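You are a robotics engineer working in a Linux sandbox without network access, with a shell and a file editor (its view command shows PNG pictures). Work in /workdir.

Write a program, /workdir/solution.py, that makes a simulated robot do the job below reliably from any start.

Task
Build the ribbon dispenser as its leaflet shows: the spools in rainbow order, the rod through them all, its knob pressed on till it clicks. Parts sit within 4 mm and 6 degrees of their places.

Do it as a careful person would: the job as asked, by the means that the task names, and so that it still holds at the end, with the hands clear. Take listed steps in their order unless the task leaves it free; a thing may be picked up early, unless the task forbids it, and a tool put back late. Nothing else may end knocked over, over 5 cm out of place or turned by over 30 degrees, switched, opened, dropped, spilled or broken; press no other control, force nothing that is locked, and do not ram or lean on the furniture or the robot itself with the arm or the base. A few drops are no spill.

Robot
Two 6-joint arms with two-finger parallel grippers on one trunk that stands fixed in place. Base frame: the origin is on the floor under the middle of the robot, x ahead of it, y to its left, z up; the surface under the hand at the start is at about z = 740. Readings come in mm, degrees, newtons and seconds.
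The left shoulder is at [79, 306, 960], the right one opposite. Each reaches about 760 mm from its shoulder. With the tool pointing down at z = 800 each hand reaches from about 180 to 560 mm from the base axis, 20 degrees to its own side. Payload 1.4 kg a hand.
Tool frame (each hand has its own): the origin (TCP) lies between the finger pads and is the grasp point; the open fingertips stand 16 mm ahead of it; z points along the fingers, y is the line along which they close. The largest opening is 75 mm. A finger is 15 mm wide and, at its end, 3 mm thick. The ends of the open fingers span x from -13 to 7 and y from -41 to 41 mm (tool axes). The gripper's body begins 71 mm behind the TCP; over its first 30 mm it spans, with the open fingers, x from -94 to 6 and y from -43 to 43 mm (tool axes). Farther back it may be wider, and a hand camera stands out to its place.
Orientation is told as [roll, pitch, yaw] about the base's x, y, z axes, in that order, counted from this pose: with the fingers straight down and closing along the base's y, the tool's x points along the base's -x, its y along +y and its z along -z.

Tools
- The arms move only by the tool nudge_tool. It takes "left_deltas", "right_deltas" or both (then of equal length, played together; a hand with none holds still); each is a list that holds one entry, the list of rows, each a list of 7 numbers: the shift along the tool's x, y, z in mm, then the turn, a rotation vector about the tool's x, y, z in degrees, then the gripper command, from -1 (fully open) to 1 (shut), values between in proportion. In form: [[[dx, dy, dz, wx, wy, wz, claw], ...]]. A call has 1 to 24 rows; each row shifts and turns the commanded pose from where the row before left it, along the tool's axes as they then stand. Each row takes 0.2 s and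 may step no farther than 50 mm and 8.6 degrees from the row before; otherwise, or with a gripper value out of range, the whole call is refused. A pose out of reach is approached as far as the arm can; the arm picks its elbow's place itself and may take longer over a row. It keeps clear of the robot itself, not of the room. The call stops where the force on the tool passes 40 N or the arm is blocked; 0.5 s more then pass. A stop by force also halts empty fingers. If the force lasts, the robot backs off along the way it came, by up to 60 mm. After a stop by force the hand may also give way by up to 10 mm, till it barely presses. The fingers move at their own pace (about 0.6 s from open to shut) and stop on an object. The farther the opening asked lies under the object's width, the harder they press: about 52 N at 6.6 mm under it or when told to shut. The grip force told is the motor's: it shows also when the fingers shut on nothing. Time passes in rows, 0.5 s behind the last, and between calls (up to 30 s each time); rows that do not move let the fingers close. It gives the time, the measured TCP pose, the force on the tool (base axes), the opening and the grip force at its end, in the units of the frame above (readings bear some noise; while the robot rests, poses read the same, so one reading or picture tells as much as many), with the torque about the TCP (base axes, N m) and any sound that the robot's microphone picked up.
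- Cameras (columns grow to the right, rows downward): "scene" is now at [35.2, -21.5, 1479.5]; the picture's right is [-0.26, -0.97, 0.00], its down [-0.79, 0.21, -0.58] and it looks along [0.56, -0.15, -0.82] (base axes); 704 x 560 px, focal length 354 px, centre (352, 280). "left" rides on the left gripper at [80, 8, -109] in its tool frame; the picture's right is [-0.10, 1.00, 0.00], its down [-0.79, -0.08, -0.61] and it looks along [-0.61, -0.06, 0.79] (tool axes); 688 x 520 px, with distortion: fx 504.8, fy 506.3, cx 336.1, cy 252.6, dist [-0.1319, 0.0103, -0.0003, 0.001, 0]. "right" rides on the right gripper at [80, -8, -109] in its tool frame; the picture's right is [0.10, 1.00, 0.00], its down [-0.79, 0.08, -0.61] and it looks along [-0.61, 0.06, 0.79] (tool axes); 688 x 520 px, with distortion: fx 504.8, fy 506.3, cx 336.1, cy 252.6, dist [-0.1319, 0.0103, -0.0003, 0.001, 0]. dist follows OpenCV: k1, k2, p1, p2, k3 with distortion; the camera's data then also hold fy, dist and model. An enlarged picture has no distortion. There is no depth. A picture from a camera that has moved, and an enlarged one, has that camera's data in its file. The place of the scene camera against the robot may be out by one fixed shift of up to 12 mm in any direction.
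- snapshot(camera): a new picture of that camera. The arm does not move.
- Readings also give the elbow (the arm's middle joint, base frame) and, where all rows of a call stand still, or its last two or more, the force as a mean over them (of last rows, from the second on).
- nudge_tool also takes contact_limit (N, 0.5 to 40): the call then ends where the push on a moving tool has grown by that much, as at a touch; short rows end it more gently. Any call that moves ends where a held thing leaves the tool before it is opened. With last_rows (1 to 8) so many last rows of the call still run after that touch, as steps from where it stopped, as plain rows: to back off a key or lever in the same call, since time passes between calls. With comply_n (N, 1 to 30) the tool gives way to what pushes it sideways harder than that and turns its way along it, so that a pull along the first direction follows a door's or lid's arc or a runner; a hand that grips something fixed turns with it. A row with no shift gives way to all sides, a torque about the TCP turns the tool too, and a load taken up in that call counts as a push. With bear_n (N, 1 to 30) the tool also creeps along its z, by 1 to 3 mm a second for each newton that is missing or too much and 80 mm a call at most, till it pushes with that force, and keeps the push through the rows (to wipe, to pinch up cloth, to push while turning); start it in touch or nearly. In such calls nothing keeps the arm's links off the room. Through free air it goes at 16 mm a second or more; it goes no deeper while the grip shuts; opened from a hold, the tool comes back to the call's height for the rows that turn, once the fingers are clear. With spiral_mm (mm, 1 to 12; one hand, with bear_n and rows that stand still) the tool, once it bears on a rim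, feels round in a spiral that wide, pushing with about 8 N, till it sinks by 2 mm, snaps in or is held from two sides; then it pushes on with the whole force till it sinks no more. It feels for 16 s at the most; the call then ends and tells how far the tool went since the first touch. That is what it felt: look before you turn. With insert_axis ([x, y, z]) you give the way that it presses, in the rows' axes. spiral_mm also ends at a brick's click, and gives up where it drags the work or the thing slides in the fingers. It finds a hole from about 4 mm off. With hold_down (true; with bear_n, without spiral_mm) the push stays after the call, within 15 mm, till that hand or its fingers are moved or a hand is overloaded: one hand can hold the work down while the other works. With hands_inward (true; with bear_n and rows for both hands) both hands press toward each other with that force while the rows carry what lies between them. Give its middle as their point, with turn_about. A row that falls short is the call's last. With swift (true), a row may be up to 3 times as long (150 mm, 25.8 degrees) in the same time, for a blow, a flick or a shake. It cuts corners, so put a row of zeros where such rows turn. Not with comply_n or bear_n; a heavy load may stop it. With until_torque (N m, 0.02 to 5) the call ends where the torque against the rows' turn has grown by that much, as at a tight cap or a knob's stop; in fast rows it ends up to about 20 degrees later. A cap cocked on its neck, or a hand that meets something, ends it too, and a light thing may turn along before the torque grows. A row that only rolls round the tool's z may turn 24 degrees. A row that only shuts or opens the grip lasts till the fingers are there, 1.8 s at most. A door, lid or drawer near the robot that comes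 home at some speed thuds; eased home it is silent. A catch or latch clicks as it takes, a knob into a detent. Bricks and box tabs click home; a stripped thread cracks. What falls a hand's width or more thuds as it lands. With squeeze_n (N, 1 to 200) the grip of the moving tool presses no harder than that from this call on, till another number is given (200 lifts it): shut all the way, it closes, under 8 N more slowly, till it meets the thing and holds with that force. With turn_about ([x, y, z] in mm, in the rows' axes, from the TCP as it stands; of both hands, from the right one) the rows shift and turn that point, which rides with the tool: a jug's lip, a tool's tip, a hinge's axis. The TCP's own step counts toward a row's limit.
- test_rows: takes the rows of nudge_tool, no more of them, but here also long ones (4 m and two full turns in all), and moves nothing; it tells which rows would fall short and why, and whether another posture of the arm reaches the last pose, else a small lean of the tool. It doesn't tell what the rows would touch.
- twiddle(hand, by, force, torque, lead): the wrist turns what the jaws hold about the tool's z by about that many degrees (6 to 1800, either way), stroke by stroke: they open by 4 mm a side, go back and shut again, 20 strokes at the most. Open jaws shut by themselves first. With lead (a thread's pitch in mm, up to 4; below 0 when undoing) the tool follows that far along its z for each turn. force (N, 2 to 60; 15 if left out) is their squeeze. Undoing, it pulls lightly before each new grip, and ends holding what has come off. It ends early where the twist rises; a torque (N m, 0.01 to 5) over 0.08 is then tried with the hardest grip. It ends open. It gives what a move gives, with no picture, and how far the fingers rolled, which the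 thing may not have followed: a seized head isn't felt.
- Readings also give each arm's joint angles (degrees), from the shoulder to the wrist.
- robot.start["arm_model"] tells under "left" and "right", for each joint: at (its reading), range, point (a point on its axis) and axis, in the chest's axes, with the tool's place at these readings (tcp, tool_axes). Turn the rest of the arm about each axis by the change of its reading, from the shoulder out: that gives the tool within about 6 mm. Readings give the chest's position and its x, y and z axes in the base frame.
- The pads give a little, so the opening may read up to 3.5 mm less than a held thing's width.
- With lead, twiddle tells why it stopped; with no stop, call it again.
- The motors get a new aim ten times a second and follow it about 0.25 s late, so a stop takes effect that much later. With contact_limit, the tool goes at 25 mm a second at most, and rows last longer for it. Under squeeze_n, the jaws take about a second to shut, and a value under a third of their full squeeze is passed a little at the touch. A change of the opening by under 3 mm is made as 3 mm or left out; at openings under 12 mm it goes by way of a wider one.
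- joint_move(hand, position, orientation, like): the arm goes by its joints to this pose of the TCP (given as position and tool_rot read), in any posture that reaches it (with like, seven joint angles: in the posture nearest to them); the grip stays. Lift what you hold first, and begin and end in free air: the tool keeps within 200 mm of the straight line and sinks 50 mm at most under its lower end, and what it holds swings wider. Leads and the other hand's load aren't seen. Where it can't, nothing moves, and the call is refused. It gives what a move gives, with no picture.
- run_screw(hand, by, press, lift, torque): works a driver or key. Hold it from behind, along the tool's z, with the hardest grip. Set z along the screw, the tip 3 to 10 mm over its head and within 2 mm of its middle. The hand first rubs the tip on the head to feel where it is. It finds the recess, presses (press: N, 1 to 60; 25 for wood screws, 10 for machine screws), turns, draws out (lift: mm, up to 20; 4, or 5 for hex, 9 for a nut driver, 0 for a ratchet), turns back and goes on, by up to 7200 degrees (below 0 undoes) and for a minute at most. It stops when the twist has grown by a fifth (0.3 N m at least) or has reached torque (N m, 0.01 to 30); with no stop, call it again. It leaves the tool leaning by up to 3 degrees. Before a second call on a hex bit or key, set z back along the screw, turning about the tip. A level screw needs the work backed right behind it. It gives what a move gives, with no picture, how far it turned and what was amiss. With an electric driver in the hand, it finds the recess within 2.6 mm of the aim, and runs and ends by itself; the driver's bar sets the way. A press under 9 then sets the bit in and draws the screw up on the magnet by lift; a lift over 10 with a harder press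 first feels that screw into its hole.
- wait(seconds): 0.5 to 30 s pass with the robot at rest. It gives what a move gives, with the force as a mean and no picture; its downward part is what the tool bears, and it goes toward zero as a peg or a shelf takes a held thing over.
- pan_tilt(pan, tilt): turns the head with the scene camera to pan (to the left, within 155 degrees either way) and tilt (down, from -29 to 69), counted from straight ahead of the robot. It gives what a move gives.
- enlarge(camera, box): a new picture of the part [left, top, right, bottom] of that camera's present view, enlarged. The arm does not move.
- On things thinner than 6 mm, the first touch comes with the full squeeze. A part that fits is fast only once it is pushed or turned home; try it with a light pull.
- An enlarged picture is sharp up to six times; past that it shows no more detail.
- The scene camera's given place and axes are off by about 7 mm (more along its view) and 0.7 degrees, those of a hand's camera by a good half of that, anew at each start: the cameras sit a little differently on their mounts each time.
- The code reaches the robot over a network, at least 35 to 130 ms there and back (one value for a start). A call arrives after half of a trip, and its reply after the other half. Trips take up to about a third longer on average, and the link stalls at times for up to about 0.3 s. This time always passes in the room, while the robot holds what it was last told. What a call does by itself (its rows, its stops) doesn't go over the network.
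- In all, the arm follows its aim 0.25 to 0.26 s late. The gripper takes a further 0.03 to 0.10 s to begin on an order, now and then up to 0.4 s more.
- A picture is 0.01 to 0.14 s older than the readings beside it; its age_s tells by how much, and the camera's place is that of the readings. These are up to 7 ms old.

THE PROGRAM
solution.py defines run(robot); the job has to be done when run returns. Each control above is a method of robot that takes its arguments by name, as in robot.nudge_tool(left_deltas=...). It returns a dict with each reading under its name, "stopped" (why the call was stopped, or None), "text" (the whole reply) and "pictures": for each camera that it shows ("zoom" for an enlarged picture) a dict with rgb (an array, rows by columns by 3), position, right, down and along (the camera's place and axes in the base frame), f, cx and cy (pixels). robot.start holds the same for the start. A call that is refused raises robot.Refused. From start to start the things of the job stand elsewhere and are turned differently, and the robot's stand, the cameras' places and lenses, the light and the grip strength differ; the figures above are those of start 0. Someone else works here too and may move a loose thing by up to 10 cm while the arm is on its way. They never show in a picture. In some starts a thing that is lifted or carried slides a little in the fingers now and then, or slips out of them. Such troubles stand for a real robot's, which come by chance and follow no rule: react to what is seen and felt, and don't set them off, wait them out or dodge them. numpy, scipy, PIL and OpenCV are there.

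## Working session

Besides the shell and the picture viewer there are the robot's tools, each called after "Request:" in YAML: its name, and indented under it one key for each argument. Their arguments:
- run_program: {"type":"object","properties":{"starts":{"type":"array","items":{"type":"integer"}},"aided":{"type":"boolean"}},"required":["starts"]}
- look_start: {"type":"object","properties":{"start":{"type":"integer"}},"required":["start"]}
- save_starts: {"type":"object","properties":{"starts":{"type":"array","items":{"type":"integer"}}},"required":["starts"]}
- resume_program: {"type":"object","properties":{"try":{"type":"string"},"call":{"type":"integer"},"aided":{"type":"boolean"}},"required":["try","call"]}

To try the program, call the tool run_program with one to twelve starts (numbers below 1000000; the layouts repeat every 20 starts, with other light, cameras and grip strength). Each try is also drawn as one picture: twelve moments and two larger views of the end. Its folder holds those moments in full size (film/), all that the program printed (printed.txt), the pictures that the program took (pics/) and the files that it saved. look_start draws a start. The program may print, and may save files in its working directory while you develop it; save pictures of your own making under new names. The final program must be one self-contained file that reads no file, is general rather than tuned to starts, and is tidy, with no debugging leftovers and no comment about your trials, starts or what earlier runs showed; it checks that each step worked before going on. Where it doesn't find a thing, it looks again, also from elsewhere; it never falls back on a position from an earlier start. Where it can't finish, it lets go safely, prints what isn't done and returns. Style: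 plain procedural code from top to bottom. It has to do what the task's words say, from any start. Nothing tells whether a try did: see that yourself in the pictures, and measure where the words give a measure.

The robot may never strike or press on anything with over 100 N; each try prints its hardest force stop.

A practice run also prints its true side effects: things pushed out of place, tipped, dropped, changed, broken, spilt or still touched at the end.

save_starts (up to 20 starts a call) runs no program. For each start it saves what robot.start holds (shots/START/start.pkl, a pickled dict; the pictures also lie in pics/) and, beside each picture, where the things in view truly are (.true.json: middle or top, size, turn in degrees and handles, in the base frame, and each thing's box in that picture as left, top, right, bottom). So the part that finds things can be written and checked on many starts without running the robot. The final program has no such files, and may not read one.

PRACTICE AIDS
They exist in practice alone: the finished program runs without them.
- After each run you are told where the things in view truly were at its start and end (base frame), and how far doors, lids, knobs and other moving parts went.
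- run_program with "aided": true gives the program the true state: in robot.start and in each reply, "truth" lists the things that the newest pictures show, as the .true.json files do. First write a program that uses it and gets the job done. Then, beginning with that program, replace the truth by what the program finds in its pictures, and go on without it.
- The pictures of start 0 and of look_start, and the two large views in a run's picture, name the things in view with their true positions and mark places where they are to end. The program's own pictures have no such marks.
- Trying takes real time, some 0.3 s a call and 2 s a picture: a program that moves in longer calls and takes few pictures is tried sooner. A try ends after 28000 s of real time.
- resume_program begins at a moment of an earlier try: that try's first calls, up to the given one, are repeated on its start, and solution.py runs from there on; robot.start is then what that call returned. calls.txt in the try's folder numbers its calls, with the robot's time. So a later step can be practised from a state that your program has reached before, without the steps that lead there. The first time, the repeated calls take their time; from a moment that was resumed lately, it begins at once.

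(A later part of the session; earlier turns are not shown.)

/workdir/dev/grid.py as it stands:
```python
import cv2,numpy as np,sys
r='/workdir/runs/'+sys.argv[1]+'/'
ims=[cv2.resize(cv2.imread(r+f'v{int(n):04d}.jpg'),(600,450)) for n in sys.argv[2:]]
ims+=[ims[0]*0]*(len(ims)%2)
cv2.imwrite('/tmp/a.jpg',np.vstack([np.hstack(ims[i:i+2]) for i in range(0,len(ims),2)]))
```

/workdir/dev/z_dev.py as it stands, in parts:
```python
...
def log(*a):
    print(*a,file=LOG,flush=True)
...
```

```bash
cd /workdir; grep -v "view \(left\|right\)" runs/029_start118/log.txt | head -110 | cut -c1-200
```

```text
== step 16 at call 833 clock 861.1 real 829
  #836 LOOKROUND ('rail', 'teal')
   #862 look free 0 q0.39 m[1.00 0.77 0.77] at [-37.0 0.0 72.0 0.0 0.0 0.0] tool [-107.7 594.5 182.9] w74.6 F[-2 -1 -1]
   #862 look free 0 q0.39 m[1.00 0.77 0.77] at [-37.0 0.0 72.0 0.0 0.0 0.0] tool [-107.7 594.5 182.9] w74.6 F[-2 -1 -1]
missing [('rail', 'teal')]
missing []
  #869 take right teal rail cost 2.7 [-189 -394 25 -92 -8 0] -> [-37 25 97 90 0 0]
   #874 look free 1 q0.74 m[0.51] at [-187.1 -325.3 0.2 0.3 -0.1 -2.4] tool [-2.7 69.3 77.1] w20.5 F[-0 0 0]
   #877 look free 1 q0.71 m[0.73] at [-187.0 -325.4 0.3 0.4 0.3 -2.6] tool [-1.2 70.8 76.4] w20.5 F[0 0 1]
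   #880 look free 1 q0.83 m[0.81] at [-187.1 -325.5 0.4 0.4 0.1 -2.5] tool [-1.6 69.7 50.0] w20.5 F[0 0 0]
   #883 look free 1 q0.90 m[0.88] at [-187.1 -325.7 0.5 0.4 0.2 -2.5] tool [-3.1 71.7 23.8] w20.5 F[0 0 1]
   #889 SHORT right[328 -192 887 7 -1 -13]->[334 -2 877 90 2 0]
   #891 SHORT right[331 -313 940 47 10 14]->[377 -304 957 46 2 1]
   #896 look held 1 q0.75 m[0.69 0.67] at [-42.6 -15.4 111.8 -2.6 1.5 -0.7] slid [-0.8 -0.1 -2.5 -0.3 -0.5 -0.4] w4.9 F[0 1 3]
   #900 look held 1 q0.78 m[0.66 0.67] at [-44.2 -9.4 100.9 0.7 5.9 0.3] slid [2.1 0.3 0.9 -0.4 -2.9 -0.8] w4.9 F[1 2 4]
   #904 look held 1 q0.74 m[0.63 0.64] at [-41.4 0.1 94.9 -0.8 5.8 -0.4] slid [0.2 0.2 0.0 -0.1 0.9 -0.3] w4.9 F[0 1 4]
   #908 look held 1 q0.79 m[0.62 0.63] at [-38.1 4.5 90.0 0.8 6.2 -0.0] slid [0.0 0.1 -0.1 -0.2 0.2 -0.3] w4.9 F[0 1 2]
   #912 look held 1 q0.76 m[0.63 0.64] at [-39.1 3.4 88.4 0.9 6.3 0.4] slid [0.0 0.2 0.2 -0.2 -0.3 -0.6] w4.9 F[2 2 1]
   #916 look held 1 q0.76 m[0.59 0.64] at [-37.1 4.0 91.2 1.4 5.2 0.6] slid [-0.0 0.3 0.0 -0.1 -0.1 -0.6] w4.9 F[-2 -1 1]
   #922 look held 1 q0.78 m[0.67 0.62] at [-34.8 1.2 83.6 -0.6 0.2 -0.5] slid [-0.1 -0.0 -0.9 -0.1 1.6 -0.3] w4.9 F[2 1 2]
   #928 look held 1 q0.76 m[0.60 0.62] at [-35.5 1.1 83.5 -0.6 -0.9 0.0] slid [-0.1 0.1 -0.4 -0.1 0.8 -0.5] w4.9 F[2 2 5]
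   #934 look held 1 q0.81 m[0.67 0.65] at [-35.9 -1.5 84.3 -0.8 -0.4 -0.1] slid [0.2 -0.1 -0.5 -0.2 0.6 -0.3] w4.9 F[-3 -4 5]
   #940 look held 1 q0.81 m[0.57 0.62] at [-36.6 0.9 83.1 0.1 -0.6 0.1] slid [-1.1 0.1 0.0 -0.1 -0.9 -0.6] w4.9 F[1 1 5]
   #946 look held 1 q0.80 m[0.58 0.60] at [-37.5 -3.8 80.4 -1.3 -0.4 0.0] slid [0.3 -0.1 0.2 -0.2 1.2 -0.3] w4.9 F[-1 -1 2]
   #952 look held 1 q0.82 m[0.58 0.64] at [-38.3 -1.9 78.2 -2.7 -0.6 0.2] slid [0.2 -0.1 0.2 -0.2 0.8 -0.3] w4.9 F[1 2 4]
   #958 look held 1 q0.80 m[0.62 0.62] at [-37.5 -1.4 79.5 -3.5 -0.5 -0.1] slid [-0.3 -0.1 -0.3 -0.3 1.1 -0.2] w4.9 F[-2 -2 3]
   #964 look held 1 q0.82 m[0.53 0.62] at [-38.0 0.9 80.3 -4.7 -0.8 0.2] slid [-0.5 -0.1 -0.2 -0.3 1.3 -0.4] w5.0 F[3 3 3]
   #970 look held 1 q0.81 m[0.67 0.64] at [-37.3 -0.3 81.0 -4.7 -0.5 -0.1] slid [-0.3 -0.2 -0.4 -0.4 0.9 -0.3] w4.9 F[-1 1 4]
   #976 look held 1 q0.83 m[0.53 0.61] at [-38.1 0.9 81.1 -5.2 -0.8 0.2] slid [0.1 -0.1 0.0 -0.4 0.5 -0.4] w4.9 F[-2 -1 4]
   #980 look held 1 q0.80 m[0.62 0.67] at [-40.7 1.4 98.4 0.2 5.2 -0.0] slid [0.2 0.0 0.6 -0.1 -0.4 -0.5] w4.9 F[1 2 2]
   #984 look held 1 q0.81 m[0.64 0.61] at [-43.0 -0.3 93.7 2.6 6.1 -0.2] slid [0.6 0.1 1.2 -0.1 -2.1 -0.3] w4.9 F[2 4 3]
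   #988 look held 1 q0.80 m[0.60 0.65] at [-42.4 1.5 92.1 1.0 6.7 -0.5] slid [0.1 0.2 0.2 -0.1 -0.4 -0.4] w4.9 F[0 2 2]
   #992 look held 1 q0.80 m[0.62 0.61] at [-41.9 -2.0 97.9 -0.7 6.0 -0.1] slid [-0.1 0.2 -0.1 0.1 0.2 -0.3] w4.9 F[-4 -4 2]
   #996 look held 1 q0.82 m[0.59 0.63] at [-40.9 2.2 92.7 0.7 6.4 -0.3] slid [0.0 0.2 0.1 0.0 -0.1 -0.3] w4.9 F[-1 0 0]
   #1002 look held 1 q0.82 m[0.73 0.69] at [-34.0 0.8 84.7 -1.0 0.2 -0.3] slid [-1.2 -0.1 -1.5 -0.2 2.4 -0.3] w4.9 F[2 5 4]
   #1008 look held 1 q0.83 m[0.65 0.63] at [-34.4 0.6 84.5 -1.2 -1.3 -0.1] slid [0.6 -0.1 -0.3 -0.3 1.4 -0.2] w4.9 F[-0 1 6]
   #1014 look held 1 q0.81 m[0.69 0.64] at [-35.1 -1.4 85.8 -1.6 -0.8 -0.2] slid [0.6 -0.2 -1.0 -0.4 0.6 -0.2] w4.9 F[-0 2 8]
   #1020 look held 1 q0.85 m[0.68 0.65] at [-35.0 -1.9 84.9 -1.2 -0.8 -0.3] slid [-0.4 -0.2 0.5 -0.4 0.1 -0.1] w4.9 F[-2 -3 6]
   #1026 look held 1 q0.84 m[0.65 0.61] at [-35.2 0.3 86.9 -2.7 -0.7 -0.0] slid [-1.0 -0.1 -0.0 -0.4 1.6 -0.3] w4.9 F[0 1 7]
   #1032 look held 1 q0.87 m[0.67 0.65] at [-34.8 -1.7 86.4 -2.4 -0.6 -0.4] slid [0.2 -0.2 -0.1 -0.5 0.5 -0.1] w4.9 F[-3 -1 6]
   #1038 look held 1 q0.86 m[0.59 0.64] at [-36.5 -4.2 80.9 -4.4 -0.5 0.6] slid [-0.5 -0.1 0.3 -0.3 1.2 -0.3] w5.0 F[-3 -3 4]
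   #1044 look held 1 q0.83 m[0.66 0.62] at [-36.3 -1.4 80.2 -4.8 -0.4 0.3] slid [-0.0 -0.2 -0.1 -0.4 0.6 -0.2] w4.9 F[-2 -1 7]
   #1050 look held 1 q0.83 m[0.68 0.66] at [-35.9 -0.6 80.1 -4.7 -0.4 0.2] slid [0.1 -0.2 -0.1 -0.4 0.8 -0.2] w4.9 F[-3 -2 7]
   #1056 look held 1 q0.79 m[0.66 0.66] at [-36.2 -0.2 80.0 -4.8 -0.2 0.3] slid [-0.1 -0.2 0.1 -0.4 0.1 -0.2] w4.9 F[0 2 8]
   #1060 look held 1 q0.80 m[0.61 0.63] at [-36.8 0.2 92.4 0.9 5.9 0.7] slid [-0.0 0.0 0.4 -0.4 -0.4 -0.4] w4.9 F[1 0 2]
   #1064 look held 1 q0.82 m[0.67 0.66] at [-39.0 -0.2 92.0 1.8 5.6 0.4] slid [0.5 0.0 0.6 -0.2 -1.6 -0.4] w4.9 F[-0 2 1]
   #1068 look held 1 q0.83 m[0.58 0.62] at [-42.9 -2.2 96.5 0.5 6.1 -0.7] slid [0.4 0.0 0.6 -0.0 -0.9 -0.1] w4.9 F[4 4 3]
   #1072 look held 1 q0.85 m[0.58 0.63] at [-40.5 1.1 95.9 0.1 6.2 -0.2] slid [0.1 0.0 -0.2 -0.1 0.2 -0.1] w4.9 F[-2 -2 2]
   #1078 look held 1 q0.91 m[0.59 0.65] at [-38.9 -50.3 96.0 -6.4 1.3 -0.7] slid [43.2 -0.4 -15.5 -0.9 5.8 0.3] w5.0 F[2 3 4]
   #1086 look held 1 q0.93 m[0.00] at [-39.7 -21.2 100.3 -10.5 0.3 -0.9] slid [0.4 -0.4 -0.3 -0.7 -0.2 0.1] w5.0 F[0 -3 7]
   #1094 look held 1 q0.93 m[0.00] at [-39.1 -19.4 107.0 -13.3 0.3 -0.8] slid [0.7 -0.4 -0.3 -0.6 -0.1 0.1] w5.0 F[-3 -6 7]
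   #1102 look held 1 q0.93 m[0.00] at [-39.7 -17.7 112.5 -15.4 0.7 -1.1] slid [0.4 -0.4 -0.3 -0.7 -0.1 0.2] w5.0 F[-1 -5 6]
   #1110 look held 1 q0.93 m[0.00] at [-39.5 -16.8 116.9 -17.2 0.3 -0.9] slid [1.1 -0.4 -0.3 -0.7 -0.0 0.2] w5.0 F[-1 -4 6]
   #1118 look held 1 q0.94 m[0.00] at [-39.6 -15.8 120.4 -18.5 0.0 -0.8] slid [0.8 -0.4 -0.3 -0.8 -0.1 0.2] w5.0 F[-2 -6 6]
   #1124 look held 1 q0.94 m[0.00] at [-39.7 -14.4 121.8 -18.9 0.4 -0.8] slid [0.0 -0.4 -0.2 -0.8 -0.4 0.3] w5.0 F[-4 -7 6]
   #1130 look held 1 q0.95 m[0.00] at [-40.2 -15.2 122.7 -19.3 0.6 -0.9] slid [0.7 -0.4 -0.1 -0.8 -0.2 0.3] w5.0 F[-1 -4 5]
   #1136 look held 1 q0.95 m[0.00] at [-40.5 -14.5 124.1 -19.7 0.4 -1.0] slid [0.2 -0.4 -0.2 -0.8 -0.2 0.3] w5.0 F[-2 -4 5]
   #1142 look held 1 q0.94 m[0.00] at [-41.0 -13.6 125.0 -20.1 0.2 -1.1] slid [0.1 -0.4 -0.1 -0.8 -0.3 0.3] w5.0 F[-2 -6 6]
   NOTE put back
   #1148 REMARK stopped in row 16 (right hand): the force on the tool passed its limit at 40 N (the readings are from after the stop); the commanded pose is now the measured one 
   #1148 SHORT right[235 -502 862 -89 5 -7]->[186 -510 807 -90 -10 -10]
   #1152 REMARK stopped in row 22 (right hand): the force on the tool passed its limit at 45 N (the readings are from after the stop); the commanded pose is now the measured one 
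   #1152 SHORT right[283 -473 851 -92 12 -2]->[186 -511 772 -90 -10 -10]
   #1154 look held 1 q0.65 m[0.00] at [-82.5 -294.3 118.3 11.2 -16.3 -4.2] slid [-10.2 -2.1 -4.3 -2.8 0.8 3.6] w5.0 F[-0 -0 7]
   #1156 REMARK stopped in row 9 (right hand): the force on the tool passed its limit at 44 N (the readings are from after the stop); the commanded pose is now the measured one 
   #1156 SOUND pop
   #1156 SHORT right[263 -484 841 -91 9 -3]->[186 -502 765 -87 -13 -11]
   #1158 look held 1 q0.59 m[0.00] at [-108.1 -305.5 103.3 9.5 -10.8 -1.3] slid [0.3 -0.6 -0.3 -1.3 0.2 1.4] w5.0 F[0 1 3]
   #1160 REMARK stopped in row 12 (right hand): the force on the tool passed its limit at 41 N (the readings are from after the stop); the commanded pose is now the measured one 
   #1160 SHORT right[242 -499 806 -95 3 -7]->[185 -503 765 -89 -11 -11]
   #1162 look held 0 q0.28 m[0.00] at [-118.8 -318.7 63.4 6.4 -4.8 -5.1] slid [0.0 0.0 -0.0 0.0 -0.0 0.0] w5.4 F[1 2 5]
   #1166 look held 0 q0.34 m[0.00] at [-150.3 -337.7 30.9 -0.6 0.8 -2.4] slid [0.0 0.0 -0.0 0.0 -0.0 0.0] w5.4 F[5 4 28]
   #1170 look held 0 q0.27 m[0.00] at [-153.5 -348.9 24.4 -3.4 2.0 -3.1] slid [-0.0 0.0 0.0 -0.0 0.0 0.0] w5.4 F[5 4 27]
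   #1172 REMARK stopped in row 12 (right hand): the force on the tool passed its limit at 41 N (the readings are from after the stop); the commanded pose is now the measured one 
   #1172 SHORT right[207 -535 791 -92 -4 -18]->[184 -503 746 -90 -9 -11]
   #1174 look held 0 q0.25 m[0.00] at [-157.9 -355.8 26.1 -4.5 3.1 -3.0] slid [0.0 0.0 -0.0 0.0 0.0 0.0] w5.4 F[-1 1 6]
  #1181 LOOKROUND ('rail', 'teal')
   BOARD [-71.73 -336.90 0.00 0.00 0.00 11.68]
   NOTE forget rail [-157 -355 36]
   #1207 look free 1 q0.61 m[1.00] at [-131.0 -325.8 57.4 2.1 -10.2 11.8] tool [206.7 906.8 145.5] w74.6 F[-1 -1 -1]
   NOTE not seated teal rail [-18.8 22.9 -14.6 1.0 -10.4 0.2]
missing [('rail', 'teal')]
   #1215 WHY right hand would fall short: row 11 (row 11: joint 4 at its end (1 is at the shoulder); short by 11.0 mm and 6.0 degrees; another posture of the arm r
   #1216 SHORT right[165 -326 1026 58 -17 -24]->[134 -259 1055 49 -8 -30]
  #1253 LOOKROUND ('rail', 'teal')
   BOARD [-84.66 -339.61 0.00 0.00 0.00 11.77]
   #1277 look free 1 q0.46 m[1.00] at [-144.4 -339.9 60.3 12.7 -6.9 14.7] tool [250.3 920.6 -29.7] w74.6 F[-1 -0 0]
   NOTE not seated teal rail [-21.5 11.9 -11.7 11.9 -8.1 3.0]
missing [('rail', 'teal')]
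   #1285 WHY right hand would fall short: row 8 (row 8: joint 4 at its end (1 is at the shoulder); short by 14.0 mm and 4.0 degrees; another posture of the arm rea
   #1286 SHORT right[177 -371 1019 61 -13 -16]->[134 -259 1056 49 -8 -31]
  #1323 LOOKROUND ('rail', 'teal')
   #1345 look free 0 q0.43 m[1.00] at [-120.9 -347.2 72.0 0.0 0.0 11.8] tool [168.4 927.0 182.5] w74.6 F[-0 -0 -0]
   #1345 look free 0 q0.43 m[1.00] at [-120.9 -347.2 72.0 0.0 0.0 11.8] tool [168.4 927.0 182.5] w74.6 F[-0 -0 -0]
missing [('rail', 'teal')]
   #1353 WHY right hand would fall short: row 12 (row 12: joint 4 at its end (1 is at the shoulder); short by 11.0 mm and 7.0 degrees; another posture of the arm r
   #1354 SHORT right[163 -328 1027 58 -19 -24]->[134 -259 1056 49 -8 -30]
  #1391 LOOKROUND ('rail', 'teal')
   #1413 look free 1 q0.52 m[1.00] at [-146.9 -356.5 74.0 6.0 -9.4 12.2] tool [222.9 939.0 62.9] w74.6 F[-1 -1 -1]
   NOTE not seated teal rail [-27.4 -3.8 2.0 5.0 -9.9 0.4]
missing [('rail', 'teal')]
   #1421 WHY right hand would fall short: row 8 (row 8: joint 4 at its end (1 is at the shoulder); short by 13.0 mm and 4.0 degrees; another posture of the arm rea
   #1422 SHORT right[179 -370 1018 61 -13 -16]->[133 -259 1056 49 -8 -30]
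  #1459 LOOKROUND ('rail', 'teal')
   #1481 look free 0 q0.34 m[1.00] at [-120.9 -347.2 72.0 0.0 0.0 11.8] tool [168.6 928.3 182.4] w74.6 F[-0 -0 -0]
   #1481 look free 0 q0.34 m[1.00] at [-120.9 -347.2 72.0 0.0 0.0 11.8] tool [168.6 928.3 182.4] w74.6 F[-0 -0 -0]
missing [('rail', 'teal')]
   #1489 WHY right hand would fall short: row 8 (row 8: joint 4 at its end (1 is at the shoulder); short by 12.0 mm and 4.0 degrees; another posture of the arm rea
   #1490 SHORT right[178 -370 1018 60 -13 -16]->[133 -258 1056 49 -8 -31]
```

View /workdir/runs/029_start118/film.png

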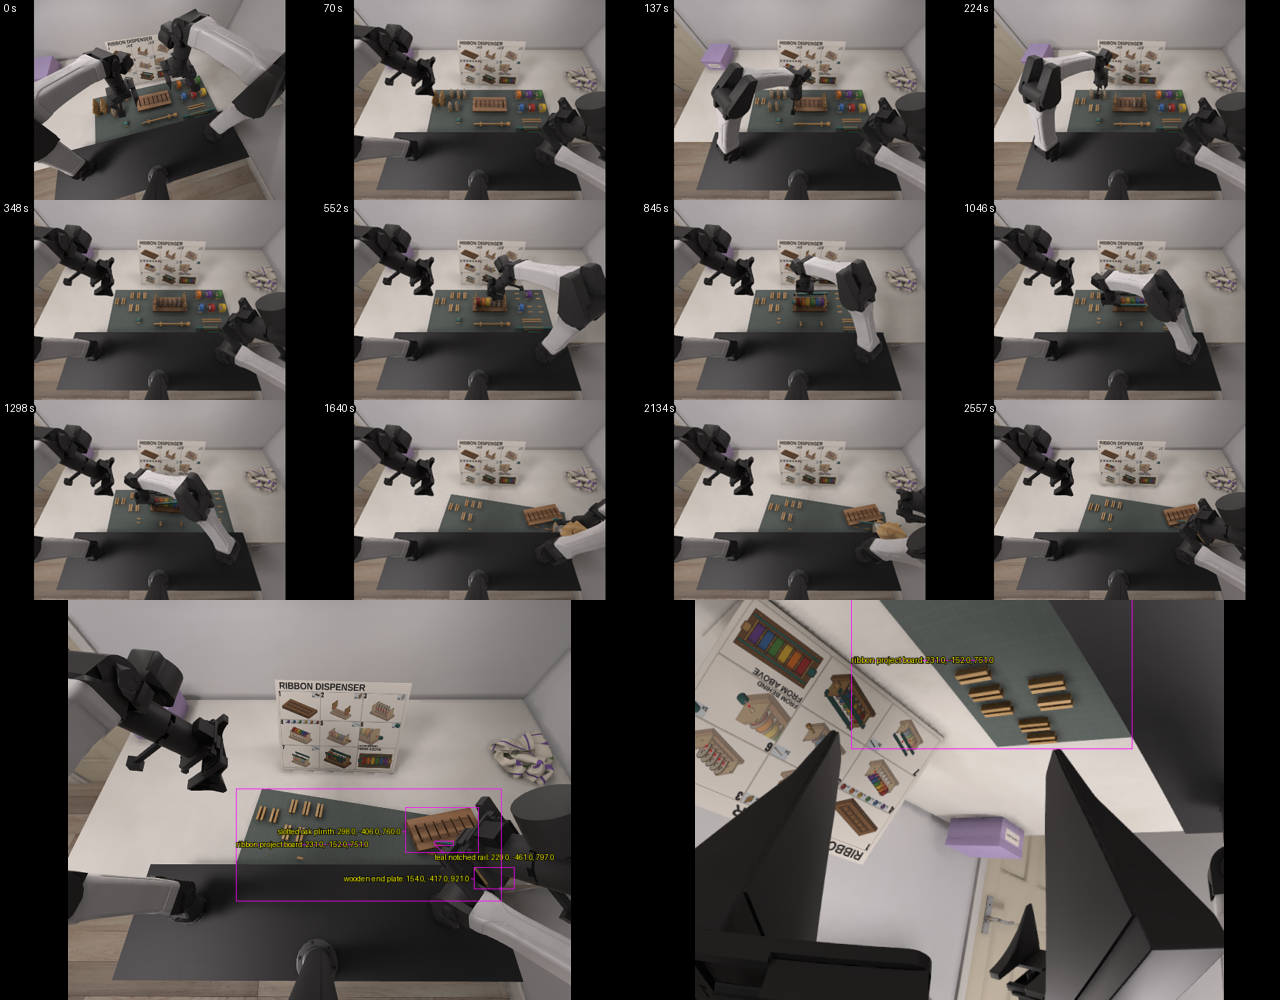

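```bash
cd /workdir; ls runs/029_start118/v*.jpg | sed 's/.*v//; s/.jpg//' | tr '\n' ' ' | cut -c1-900; python3 dev/grid.py runs/029_start118 975 976 1077 1078 1086 1142
```

```text
0851 0858 0862 0869 0874 0877 0880 0883 0895 0896 0899 0900 0903 0904 0907 0908 0911 0912 0915 0916 0921 0922 0927 0928 0933 0934 0939 0940 0945 0946 0951 0952 0957 0958 0963 0964 0969 0970 0975 0976 0979 0980 0983 0984 0987 0988 0991 0992 0995 0996 1001 1002 1007 1008 1013 1014 1019 1020 1025 1026 1031 1032 1037 1038 1043 1044 1049 1050 1055 1056 1059 1060 1063 1064 1067 1068 1071 1072 1077 1078 1085 1086 1093 1101 1109 1117 1123 1129 1135 1141 1153 1154 1157 1158 1161 1162 1165 1166 1169 1170 1173 1174 1196 1203 1207 1214 1223 1228 1233 1238 1243 1248 1253 1266 1273 1277 1284 1293 1298 1303 1308 1313 1318 1323 1334 1341 1345 1352 1361 1366 1371 1376 1381 1386 1391 1402 1409 1413 1420 1429 1434 1439 1444 1449 1454 1459 1470 1477 1481 1488 1497 1862 2207 2277 2345 2413 2481 [ WARN:0@0.009] global loadsave.cpp:275 findDecoder imread_('/workdir/runs/runs/029_start118/v0975.jpg'): can't open/read file: check file path/integrity
Traceback (most recent call last):
  File "/workdir/dev/grid.py", line 3, in <module>
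    ims=[cv2.resize(cv2.imread(r+f'v{int(n):04d}.jpg'),(600,450)) for n in sys.argv[2:]]
         ~~~~~~~~~~^^^^^^^^^^^^^^^^^^^^^^^^^^^^^^^^^^^^^^^^^^^^^^
cv2.error: OpenCV(4.12.0) /io/opencv/modules/imgproc/src/resize.cpp:4208: error: (-215:Assertion failed) !ssize.empty() in function 'resize'
```

View /tmp/a.jpg

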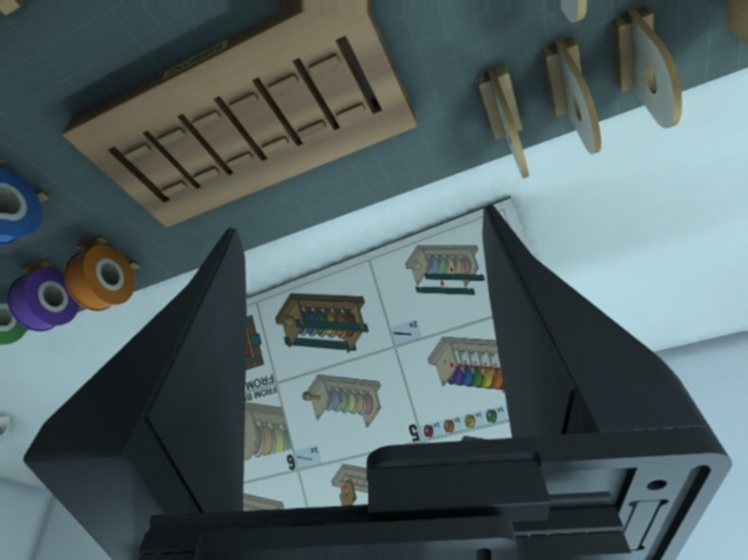

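```bash
cd /workdir; python3 dev/grid.py 029_start118 975 976 1077 1078 1085 1141
```

```text
(no output)
```

View /tmp/a.jpg

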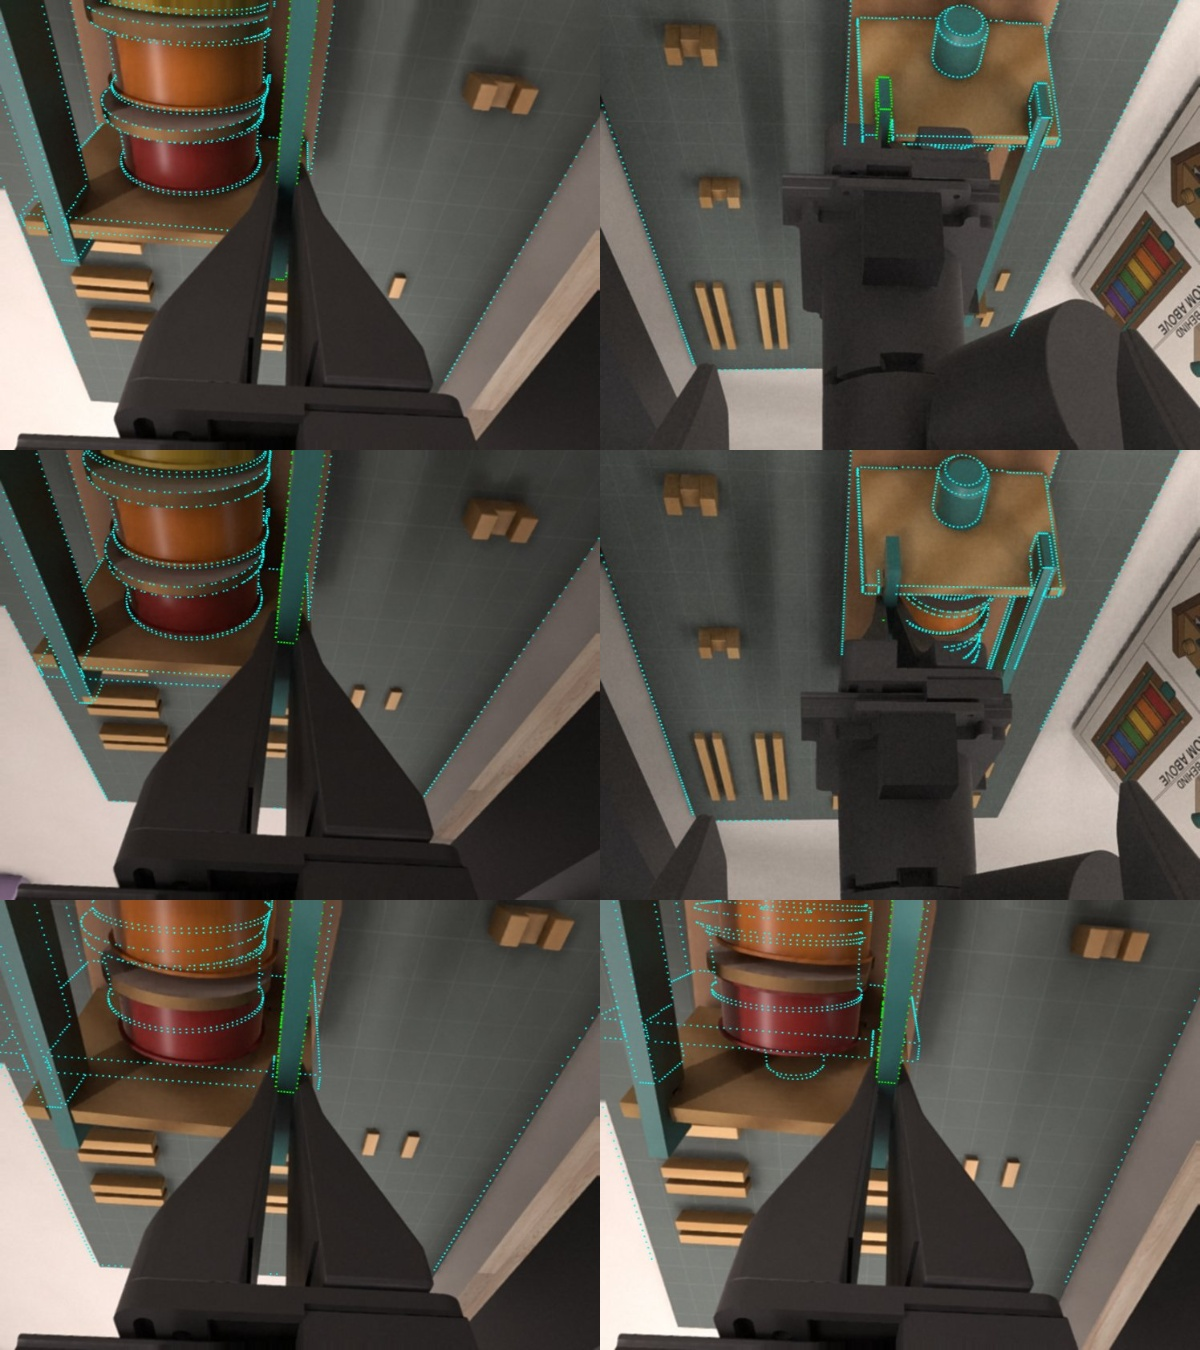

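```bash
cd /workdir; python3 - <<'EOF'
import glob,re
for d in sorted(glob.glob('/workdir/runs/02[45]_*')):
    t=open(d+'/log.txt').read()
    c={int(a):int(b) for a,b in re.findall(r'== step (\d+) at call (\d+)',t)}
    print(d.split('/')[-1],[c[k+1]-c[k] if k+1 in c and k in c else None for k in (13,14,15,16)],re.findall(r'take \w+ teal rail cost (\S+) .*-> (\[.*\])',t))
EOF
```

```text
024_start27 [49, 64, 73, 47] [('1.8', '[37 0 97 90 0 0]'), ('0.0', '[-37 0 97 90 0 0]')]
024_start33 [49, 82, 55, 71] [('1.3', '[37 0 97 90 0 -20]'), ('0.7', '[-37 0 97 90 0 -10]')]
024_start39 [47, 62, 54, 66] [('0.0', '[37 -0 97 90 0 0]'), ('0.0', '[-37 -1 97 90 0 0]')]
024_start45 [53, 61, 63, 70] [('1.8', '[37 0 97 90 0 0]'), ('0.0', '[-37 0 97 90 0 0]')]
024_start51 [59, 73, 59, 66] [('4.6', '[37 25 97 -90 0 -50]'), ('2.0', '[-37 0 97 90 0 -30]')]
024_start58 [59, 69, 59, 389] [('1.0', '[37 -0 97 90 0 0]'), ('1.1', '[-37 -0 97 90 0 0]'), ('2.4', '[-37 -0 97 90 0 -10]')]
024_start61 [53, 67, 57, 44] [('1.8', '[37 0 97 90 0 0]'), ('0.0', '[-37 0 97 90 0 0]')]
024_start62 [55, 62, 60, 61] [('1.2', '[37 0 97 90 0 0]'), ('0.0', '[-37 0 97 90 0 0]')]
024_start74 [None, None, None, None] []
024_start76 [50, 66, 53, 71] [('0.7', '[37 0 97 90 0 -10]'), ('0.7', '[-37 0 97 90 0 -10]')]
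024_start84 [53, 76, 63, 78] [('3.0', '[36 0 97 90 0 -45]'), ('1.4', '[-38 0 97 90 0 -20]')]
024_start90 [50, 65, 119, 90] [('0.7', '[37 0 97 -90 -0 10]'), ('0.7', '[-37 0 97 90 0 -10]')]
025_start101 [47, 67, 57, 62] [('1.8', '[37 0 97 90 0 0]'), ('0.0', '[-37 0 97 90 0 0]')]
025_start102 [55, 55, 84, 51] [('1.7', '[37 0 97 90 0 0]'), ('0.0', '[-37 0 97 90 0 0]')]
025_start103 [59, None, None, None] []
025_start104 [47, 69, 61, 129] [('3.0', '[37 0 97 90 0 -45]'), ('1.6', '[-37 0 97 90 0 -20]')]
025_start106 [54, 64, 51, 88] [('1.3', '[37 0 97 90 0 -20]'), ('0.7', '[-37 0 97 90 0 -10]')]
025_start109 [54, 71, 61, 70] [('2.0', '[36 0 97 90 0 -30]'), ('1.3', '[-38 0 97 90 0 -20]')]
025_start110 [50, 64, 126, 54] [('0.7', '[36 -0 97 -90 -0 10]'), ('0.7', '[-38 0 97 90 0 -10]')]
025_start111 [None, None, None, None] []
025_start115 [47, 58, 57, 56] [('0.0', '[37 0 97 90 0 0]'), ('0.0', '[-37 0 97 90 0 0]')]
025_start117 [54, 62, 63, 154] [('0.4', '[37 0 97 90 0 0]'), ('0.3', '[-37 0 97 90 0 0]')]
025_start118 [51, 71, 72, None] [('1.0', '[37 0 97 90 0 0]'), ('1.0', '[-37 0 97 90 0 0]')]
025_start134 [55, 73, 66, 98] [('0.0', '[37 0 97 90 0 0]'), ('0.0', '[-37 0 97 90 0 0]')]
```

```bash
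cd /workdir; for x in "025_start117 16" "025_start104 16" "025_start110 15"; do echo "== $x"; set -- $x; awk "/== step $2 /{f=1} /== step $(($2+1)) /{f=0} f" runs/$1/log.txt | grep -v "view " | sed 's/look held 1//; s/m\[[^]]*\] //' | cut -c1-150; done
```

```text
== 025_start117 16
== step 16 at call 871 clock 999.3 real 2188
  #871 take right teal rail cost 0.3 [-110 -265 25 -90 0 -0] -> [-37 0 97 90 0 0]
   #876 look free 1 q0.97 at [-110.0 -264.8 0.3 -0.1 -0.6 -0.0] tool [-0.6 -0.7 79.0] w19.9 F[0 1 0]
   #879 look free 1 q0.96 at [-110.0 -264.3 0.9 0.0 -0.7 -0.0] tool [-1.1 -0.3 51.9] w19.9 F[2 0 1]
   #882 look free 1 q0.94 at [-110.0 -263.6 1.7 0.3 -1.1 -0.0] tool [-0.4 1.3 49.6] w19.9 F[-0 0 1]
   #885 look free 1 q0.96 at [-110.0 -263.1 2.2 0.4 -0.9 -0.0] tool [-1.4 1.0 50.1] w19.9 F[0 0 0]
   #888 look free 1 q0.84 at [-110.1 -262.8 2.4 0.5 -0.6 -0.0] tool [-0.1 1.1 25.0] w19.9 F[0 1 2]
   #898  q0.93 at [-37.0 -3.2 105.3 0.9 -0.5 -0.8] slid [0.5 0.2 3.3 0.5 -0.5 0.1] w5.0 F[-1 -1 -0]
   #902  q0.88 at [-40.7 3.4 97.9 -0.1 5.8 0.3] slid [-1.0 0.1 -1.0 0.3 0.2 0.1] w5.0 F[4 3 1]
   #906  q0.87 at [-40.8 -1.2 92.3 -0.0 6.3 0.3] slid [0.6 0.2 0.7 0.3 -0.1 0.1] w5.0 F[-7 -4 0]
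   #910  q0.89 at [-37.9 -1.1 97.3 0.2 5.9 0.0] slid [0.4 0.2 0.4 0.4 0.0 0.1] w5.0 F[-4 -2 -1]
   #914  q0.88 at [-40.5 0.7 94.8 -0.1 6.2 -0.1] slid [-0.6 0.1 -0.6 0.2 -0.0 0.1] w5.0 F[-1 0 0]
   #920  q0.86 at [-33.1 -3.5 81.2 0.2 -0.5 0.2] slid [0.1 0.2 0.5 0.4 -0.2 0.0] w5.0 F[4 2 4]
   #926  q0.84 at [-36.0 -5.3 78.5 -1.3 -0.5 0.4] slid [0.3 0.3 0.3 0.4 0.5 -0.0] w5.0 F[-2 -1 4]
   #932  q0.82 at [-36.0 -2.4 75.9 -3.0 -0.5 0.2] slid [-0.3 0.3 0.0 0.4 0.7 0.0] w5.0 F[-0 -0 5]
   #938  q0.83 at [-35.6 -1.3 76.5 -3.1 -0.1 0.4] slid [-0.5 0.2 -0.6 0.3 0.3 -0.0] w5.0 F[-2 -2 4]
   #944  q0.84 at [-36.0 -0.1 76.2 -3.0 -0.7 0.3] slid [0.0 0.2 0.1 0.3 -0.1 -0.0] w5.0 F[-0 2 7]
   #950  q0.82 at [-35.5 -2.6 76.5 -3.1 -0.5 0.4] slid [-0.0 0.2 -0.1 0.4 0.6 0.0] w5.0 F[-3 -1 5]
   #956  q0.83 at [-35.5 -1.8 76.6 -3.0 -0.3 0.4] slid [-0.2 0.2 -0.1 0.3 -0.0 -0.0] w5.0 F[1 1 6]
   #962  q0.84 at [-35.4 -1.6 76.8 -3.0 -0.4 0.6] slid [-0.5 0.2 -0.2 0.3 0.8 -0.0] w5.0 F[-2 -2 5]
   #968  q0.83 at [-35.7 -2.7 76.1 -2.8 -1.1 0.4] slid [0.5 0.2 0.6 0.3 -0.0 -0.0] w5.0 F[0 2 6]
   #974  q0.83 at [-35.5 -2.8 76.7 -2.7 -0.9 0.4] slid [-0.3 0.2 -0.3 0.3 0.6 0.0] w5.0 F[-1 -1 4]
   #978  q0.86 at [-40.3 -5.6 93.5 -0.6 6.2 0.3] slid [1.0 0.2 0.6 0.3 0.4 0.1] w5.0 F[4 3 1]
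   #982  q0.88 at [-39.8 -1.0 95.9 0.1 6.0 -0.1] slid [-0.4 0.2 -0.5 0.3 -0.1 0.1] w5.0 F[-0 0 1]
   #988  q0.86 at [-34.6 -1.8 81.7 0.2 0.0 0.2] slid [-0.6 0.2 -0.3 0.2 -0.2 -0.0] w5.0 F[-1 -0 3]
   #994  q0.86 at [-35.6 -4.2 77.9 -2.1 -1.1 0.5] slid [0.0 0.2 0.1 0.4 1.1 -0.0] w5.0 F[-1 0 4]
   #1000  q0.84 at [-35.9 -0.1 76.5 -2.8 -0.4 0.3] slid [-0.5 0.2 -0.2 0.3 -0.1 -0.1] w5.0 F[2 2 5]
   #1006  q0.85 at [-35.6 -0.1 76.9 -2.9 -0.6 0.4] slid [-0.3 0.2 -0.3 0.3 0.4 -0.0] w5.0 F[-2 -2 5]
   #1012  q0.86 at [-37.1 2.2 71.5 0.2 -0.2 -0.1] slid [0.5 0.2 0.5 0.1 -2.9 -0.0] w5.0 F[5 5 5]
   #1016  q0.85 at [-36.6 -0.1 71.5 0.3 -0.1 -0.1] slid [-0.0 0.2 0.0 0.1 -0.1 -0.0] w5.0 F[-1 0 4]
   #1025 look free 1 q0.87 at [-36.6 -0.9 71.5 -0.1 -0.0 -0.2] tool [-0.5 -0.6 67.3] w15.0 F[3 2 -0]
== 025_start104 16
== step 16 at call 1002 clock 1030.5 real 2151
  #1002 take right teal rail cost 1.6 [-110 -265 25 -90 0 -20] -> [-37 0 97 90 0 -20]
   #1007 look free 1 q0.84 at [-109.4 -264.6 0.4 -0.0 -2.6 -0.1] tool [-3.3 -1.3 70.9] w20.0 F[2 1 -1]
   #1010 look free 1 q0.89 at [-109.8 -264.2 0.7 0.1 -1.7 -0.0] tool [-1.9 -1.2 48.1] w20.0 F[1 0 0]
   #1013 look free 1 q0.88 at [-109.8 -263.9 1.0 0.1 -1.8 -0.1] tool [-1.0 -1.1 49.2] w20.0 F[0 1 1]
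   #1016 look free 1 q0.90 at [-109.9 -263.6 0.8 0.0 -1.5 -0.1] tool [-1.4 -0.1 25.9] w20.0 F[-0 -0 1]
   #1026  q0.92 at [-40.6 -4.0 109.2 -0.4 -1.0 -0.9] slid [-0.6 0.2 0.7 0.6 0.0 -0.1] w4.9 F[-2 -1 -1]
   #1030  q0.92 at [-42.9 3.0 92.6 0.1 6.5 0.4] slid [-0.9 0.2 0.1 0.3 -0.1 -0.1] w4.9 F[4 2 1]
   #1034  q0.94 at [-40.1 1.4 96.4 0.1 6.2 0.1] slid [0.1 0.2 -0.2 0.3 -0.0 -0.2] w4.9 F[-2 -1 -0]
   #1040  q0.93 at [-31.6 -2.9 82.4 0.1 -0.8 0.1] slid [0.3 0.2 -0.1 0.4 -0.0 -0.2] w4.9 F[2 -0 2]
   #1046  q0.93 at [-35.9 -2.0 82.2 0.0 -0.9 0.2] slid [-0.1 0.2 -0.1 0.4 0.1 -0.2] w4.9 F[-1 0 2]
   #1052  q0.92 at [-35.5 -2.6 82.0 0.0 -0.3 0.1] slid [0.3 0.2 -0.1 0.4 0.3 -0.2] w4.9 F[-2 -2 2]
   #1058  q0.93 at [-34.3 0.5 81.9 -0.0 -0.3 -0.3] slid [-0.3 0.3 0.3 0.5 0.1 -0.2] w4.9 F[4 2 4]
   #1064  q0.92 at [-34.5 -1.0 82.0 -0.0 -0.5 0.3] slid [0.0 0.2 -0.3 0.4 0.1 -0.2] w4.9 F[-3 1 5]
   #1070  q0.90 at [-32.8 -2.0 82.5 0.0 -0.5 -0.1] slid [-0.3 0.1 -0.0 0.4 0.0 -0.2] w4.9 F[-1 -1 4]
   #1076  q0.90 at [-30.5 -3.4 82.6 0.1 -0.9 0.4] slid [0.0 0.2 0.1 0.4 0.0 -0.2] w4.9 F[5 2 4]
   #1082  q0.92 at [-30.3 -3.5 82.5 0.1 -0.9 0.1] slid [0.0 0.2 -0.2 0.4 0.2 -0.2] w4.9 F[-1 -0 3]
   #1088  q0.92 at [-31.3 -3.9 82.3 0.0 -0.8 0.2] slid [-0.0 0.2 0.2 0.5 0.4 -0.2] w4.9 F[-2 -1 4]
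   #1094  q0.92 at [-30.6 -4.4 82.6 0.2 -0.8 0.3] slid [0.1 0.2 -0.2 0.5 0.2 -0.2] w4.9 F[-4 -3 4]
   #1098  q0.92 at [-36.8 -2.0 94.5 0.0 6.0 0.6] slid [-0.5 0.2 0.5 0.4 -0.0 -0.2] w4.9 F[-4 -1 0]
   #1102  q0.93 at [-39.6 -0.0 92.4 0.1 6.5 -0.1] slid [-0.1 0.2 -0.0 0.3 0.0 -0.2] w4.9 F[-4 -2 -1]
   #1106  q0.93 at [-39.0 0.8 96.8 0.3 5.8 0.4] slid [0.1 0.2 -0.1 0.3 -0.0 -0.2] w4.9 F[3 1 1]
   #1112  q0.93 at [-29.7 -2.7 82.5 0.1 -0.9 -0.3] slid [0.4 0.2 -0.2 0.4 0.1 -0.2] w4.9 F[2 1 3]
   #1118  q0.92 at [-37.2 -1.6 72.8 0.0 0.0 0.1] slid [0.5 0.2 0.0 0.4 0.1 -0.2] w4.9 F[-1 -0 1]
   #1122  q0.92 at [-36.8 -0.9 71.9 0.0 0.1 -0.0] slid [0.1 0.2 -0.1 0.3 0.0 -0.2] w4.9 F[-1 0 2]
   #1131 look free 1 q0.88 at [-37.0 -0.6 72.4 -0.1 -0.5 -0.0] tool [0.7 -2.1 66.1] w14.8 F[-1 -0 -1]
== 025_start110 15
== step 15 at call 825 clock 890.3 real 1953
  #825 take right teal rail cost 0.7 [-160 -265 25 90 -0 10] -> [36 -0 97 -90 -0 10]
   #832 look free 1 q0.91 at [-160.5 -265.3 0.7 0.2 0.4 -0.1] tool [2.6 2.2 79.2] w19.7 F[-0 0 1]
   #835 look free 1 q0.87 at [-160.6 -266.5 1.5 0.2 1.2 -0.0] tool [1.2 1.5 50.3] w19.7 F[-0 -0 1]
   #838 look free 1 q0.84 at [-160.6 -267.1 2.1 0.1 1.3 -0.1] tool [1.0 0.5 49.6] w19.7 F[-0 1 1]
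   #841 look free 1 q0.87 at [-160.5 -268.0 2.9 0.2 1.4 -0.0] tool [0.2 1.2 49.7] w19.7 F[0 1 1]
   #844 look free 1 q0.80 at [-160.4 -268.4 2.5 -0.3 0.7 0.1] tool [0.2 0.4 24.5] w19.7 F[-0 1 1]
   #854  q0.86 at [33.3 -3.8 105.3 0.3 -2.4 -0.3] slid [-3.3 -0.3 1.1 -2.2 0.1 -0.6] w4.8 F[-3 0 0]
   #858  q0.88 at [39.2 1.4 95.5 -0.5 -6.2 -0.3] slid [-0.7 -0.3 0.6 -2.4 -0.3 -0.5] w4.8 F[2 1 0]
   #864  q0.88 at [36.6 7.8 88.7 2.5 0.1 0.1] slid [0.3 -0.3 -0.3 -1.4 0.2 -0.4] w4.8 F[-2 0 1]
   #870  q0.91 at [35.8 -1.5 77.6 2.8 0.0 -0.3] slid [0.1 -0.3 0.0 -1.5 -0.1 -0.4] w4.8 F[-1 -0 0]
   #876  q0.90 at [37.3 1.5 77.0 2.8 -0.8 -0.2] slid [0.3 -0.3 0.0 -1.4 -0.2 -0.4] w4.8 F[2 0 4]
   #882  q0.91 at [37.6 -2.5 77.8 3.4 -1.1 -0.3] slid [-0.1 -0.3 -0.1 -1.4 -0.1 -0.4] w4.8 F[0 0 5]
   #888  q0.91 at [37.8 0.7 77.4 3.1 -1.4 -0.3] slid [0.0 -0.3 0.2 -1.4 -0.2 -0.4] w4.8 F[0 -0 5]
   #894  q0.92 at [37.3 -1.4 77.7 3.4 -1.4 -0.2] slid [-0.3 -0.3 0.0 -1.4 -0.2 -0.4] w4.8 F[-3 0 3]
   #900  q0.92 at [37.3 1.7 77.3 3.2 -1.3 -0.3] slid [0.0 -0.3 0.2 -1.4 -0.1 -0.4] w4.8 F[2 -1 5]
   #906  q0.91 at [36.7 0.0 77.9 3.5 -1.3 -0.1] slid [-0.0 -0.3 -0.3 -1.4 -0.1 -0.4] w4.8 F[-1 -1 3]
   #912  q0.92 at [37.1 1.3 77.3 3.1 -1.1 -0.4] slid [0.0 -0.3 0.4 -1.4 -0.2 -0.4] w4.8 F[2 -0 5]
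   #918  q0.91 at [36.5 -0.1 77.8 3.4 -1.2 -0.1] slid [-0.1 -0.3 -0.3 -1.4 0.0 -0.4] w4.8 F[-1 0 4]
   #922  q0.91 at [33.3 5.5 94.2 0.0 -5.7 0.0] slid [-0.1 -0.3 0.4 -1.4 0.0 -0.4] w4.8 F[1 0 1]
   #926  q0.90 at [37.4 -0.9 94.4 0.1 -5.9 -0.2] slid [-0.8 -0.2 0.4 -1.4 -0.1 -0.3] w4.8 F[-1 0 1]
   #932  q0.91 at [36.1 1.4 77.9 -0.1 -0.5 -0.2] slid [0.9 -0.3 -0.5 -1.5 0.1 -0.4] w4.8 F[-2 0 -0]
   #938  q0.93 at [37.2 -0.6 72.2 0.1 -0.5 0.0] slid [-0.5 -0.3 -0.2 -1.5 -0.0 -0.4] w4.8 F[-1 1 1]
   #942  q0.91 at [37.3 0.1 72.2 0.0 -0.6 0.0] slid [0.2 -0.3 -0.0 -1.4 -0.1 -0.4] w4.8 F[2 0 2]
   #951 look free 1 q0.93 at [36.9 -0.3 72.0 0.1 -2.4 -0.3] tool [1.1 4.4 65.5] w15.0 F[-1 -0 0]
```

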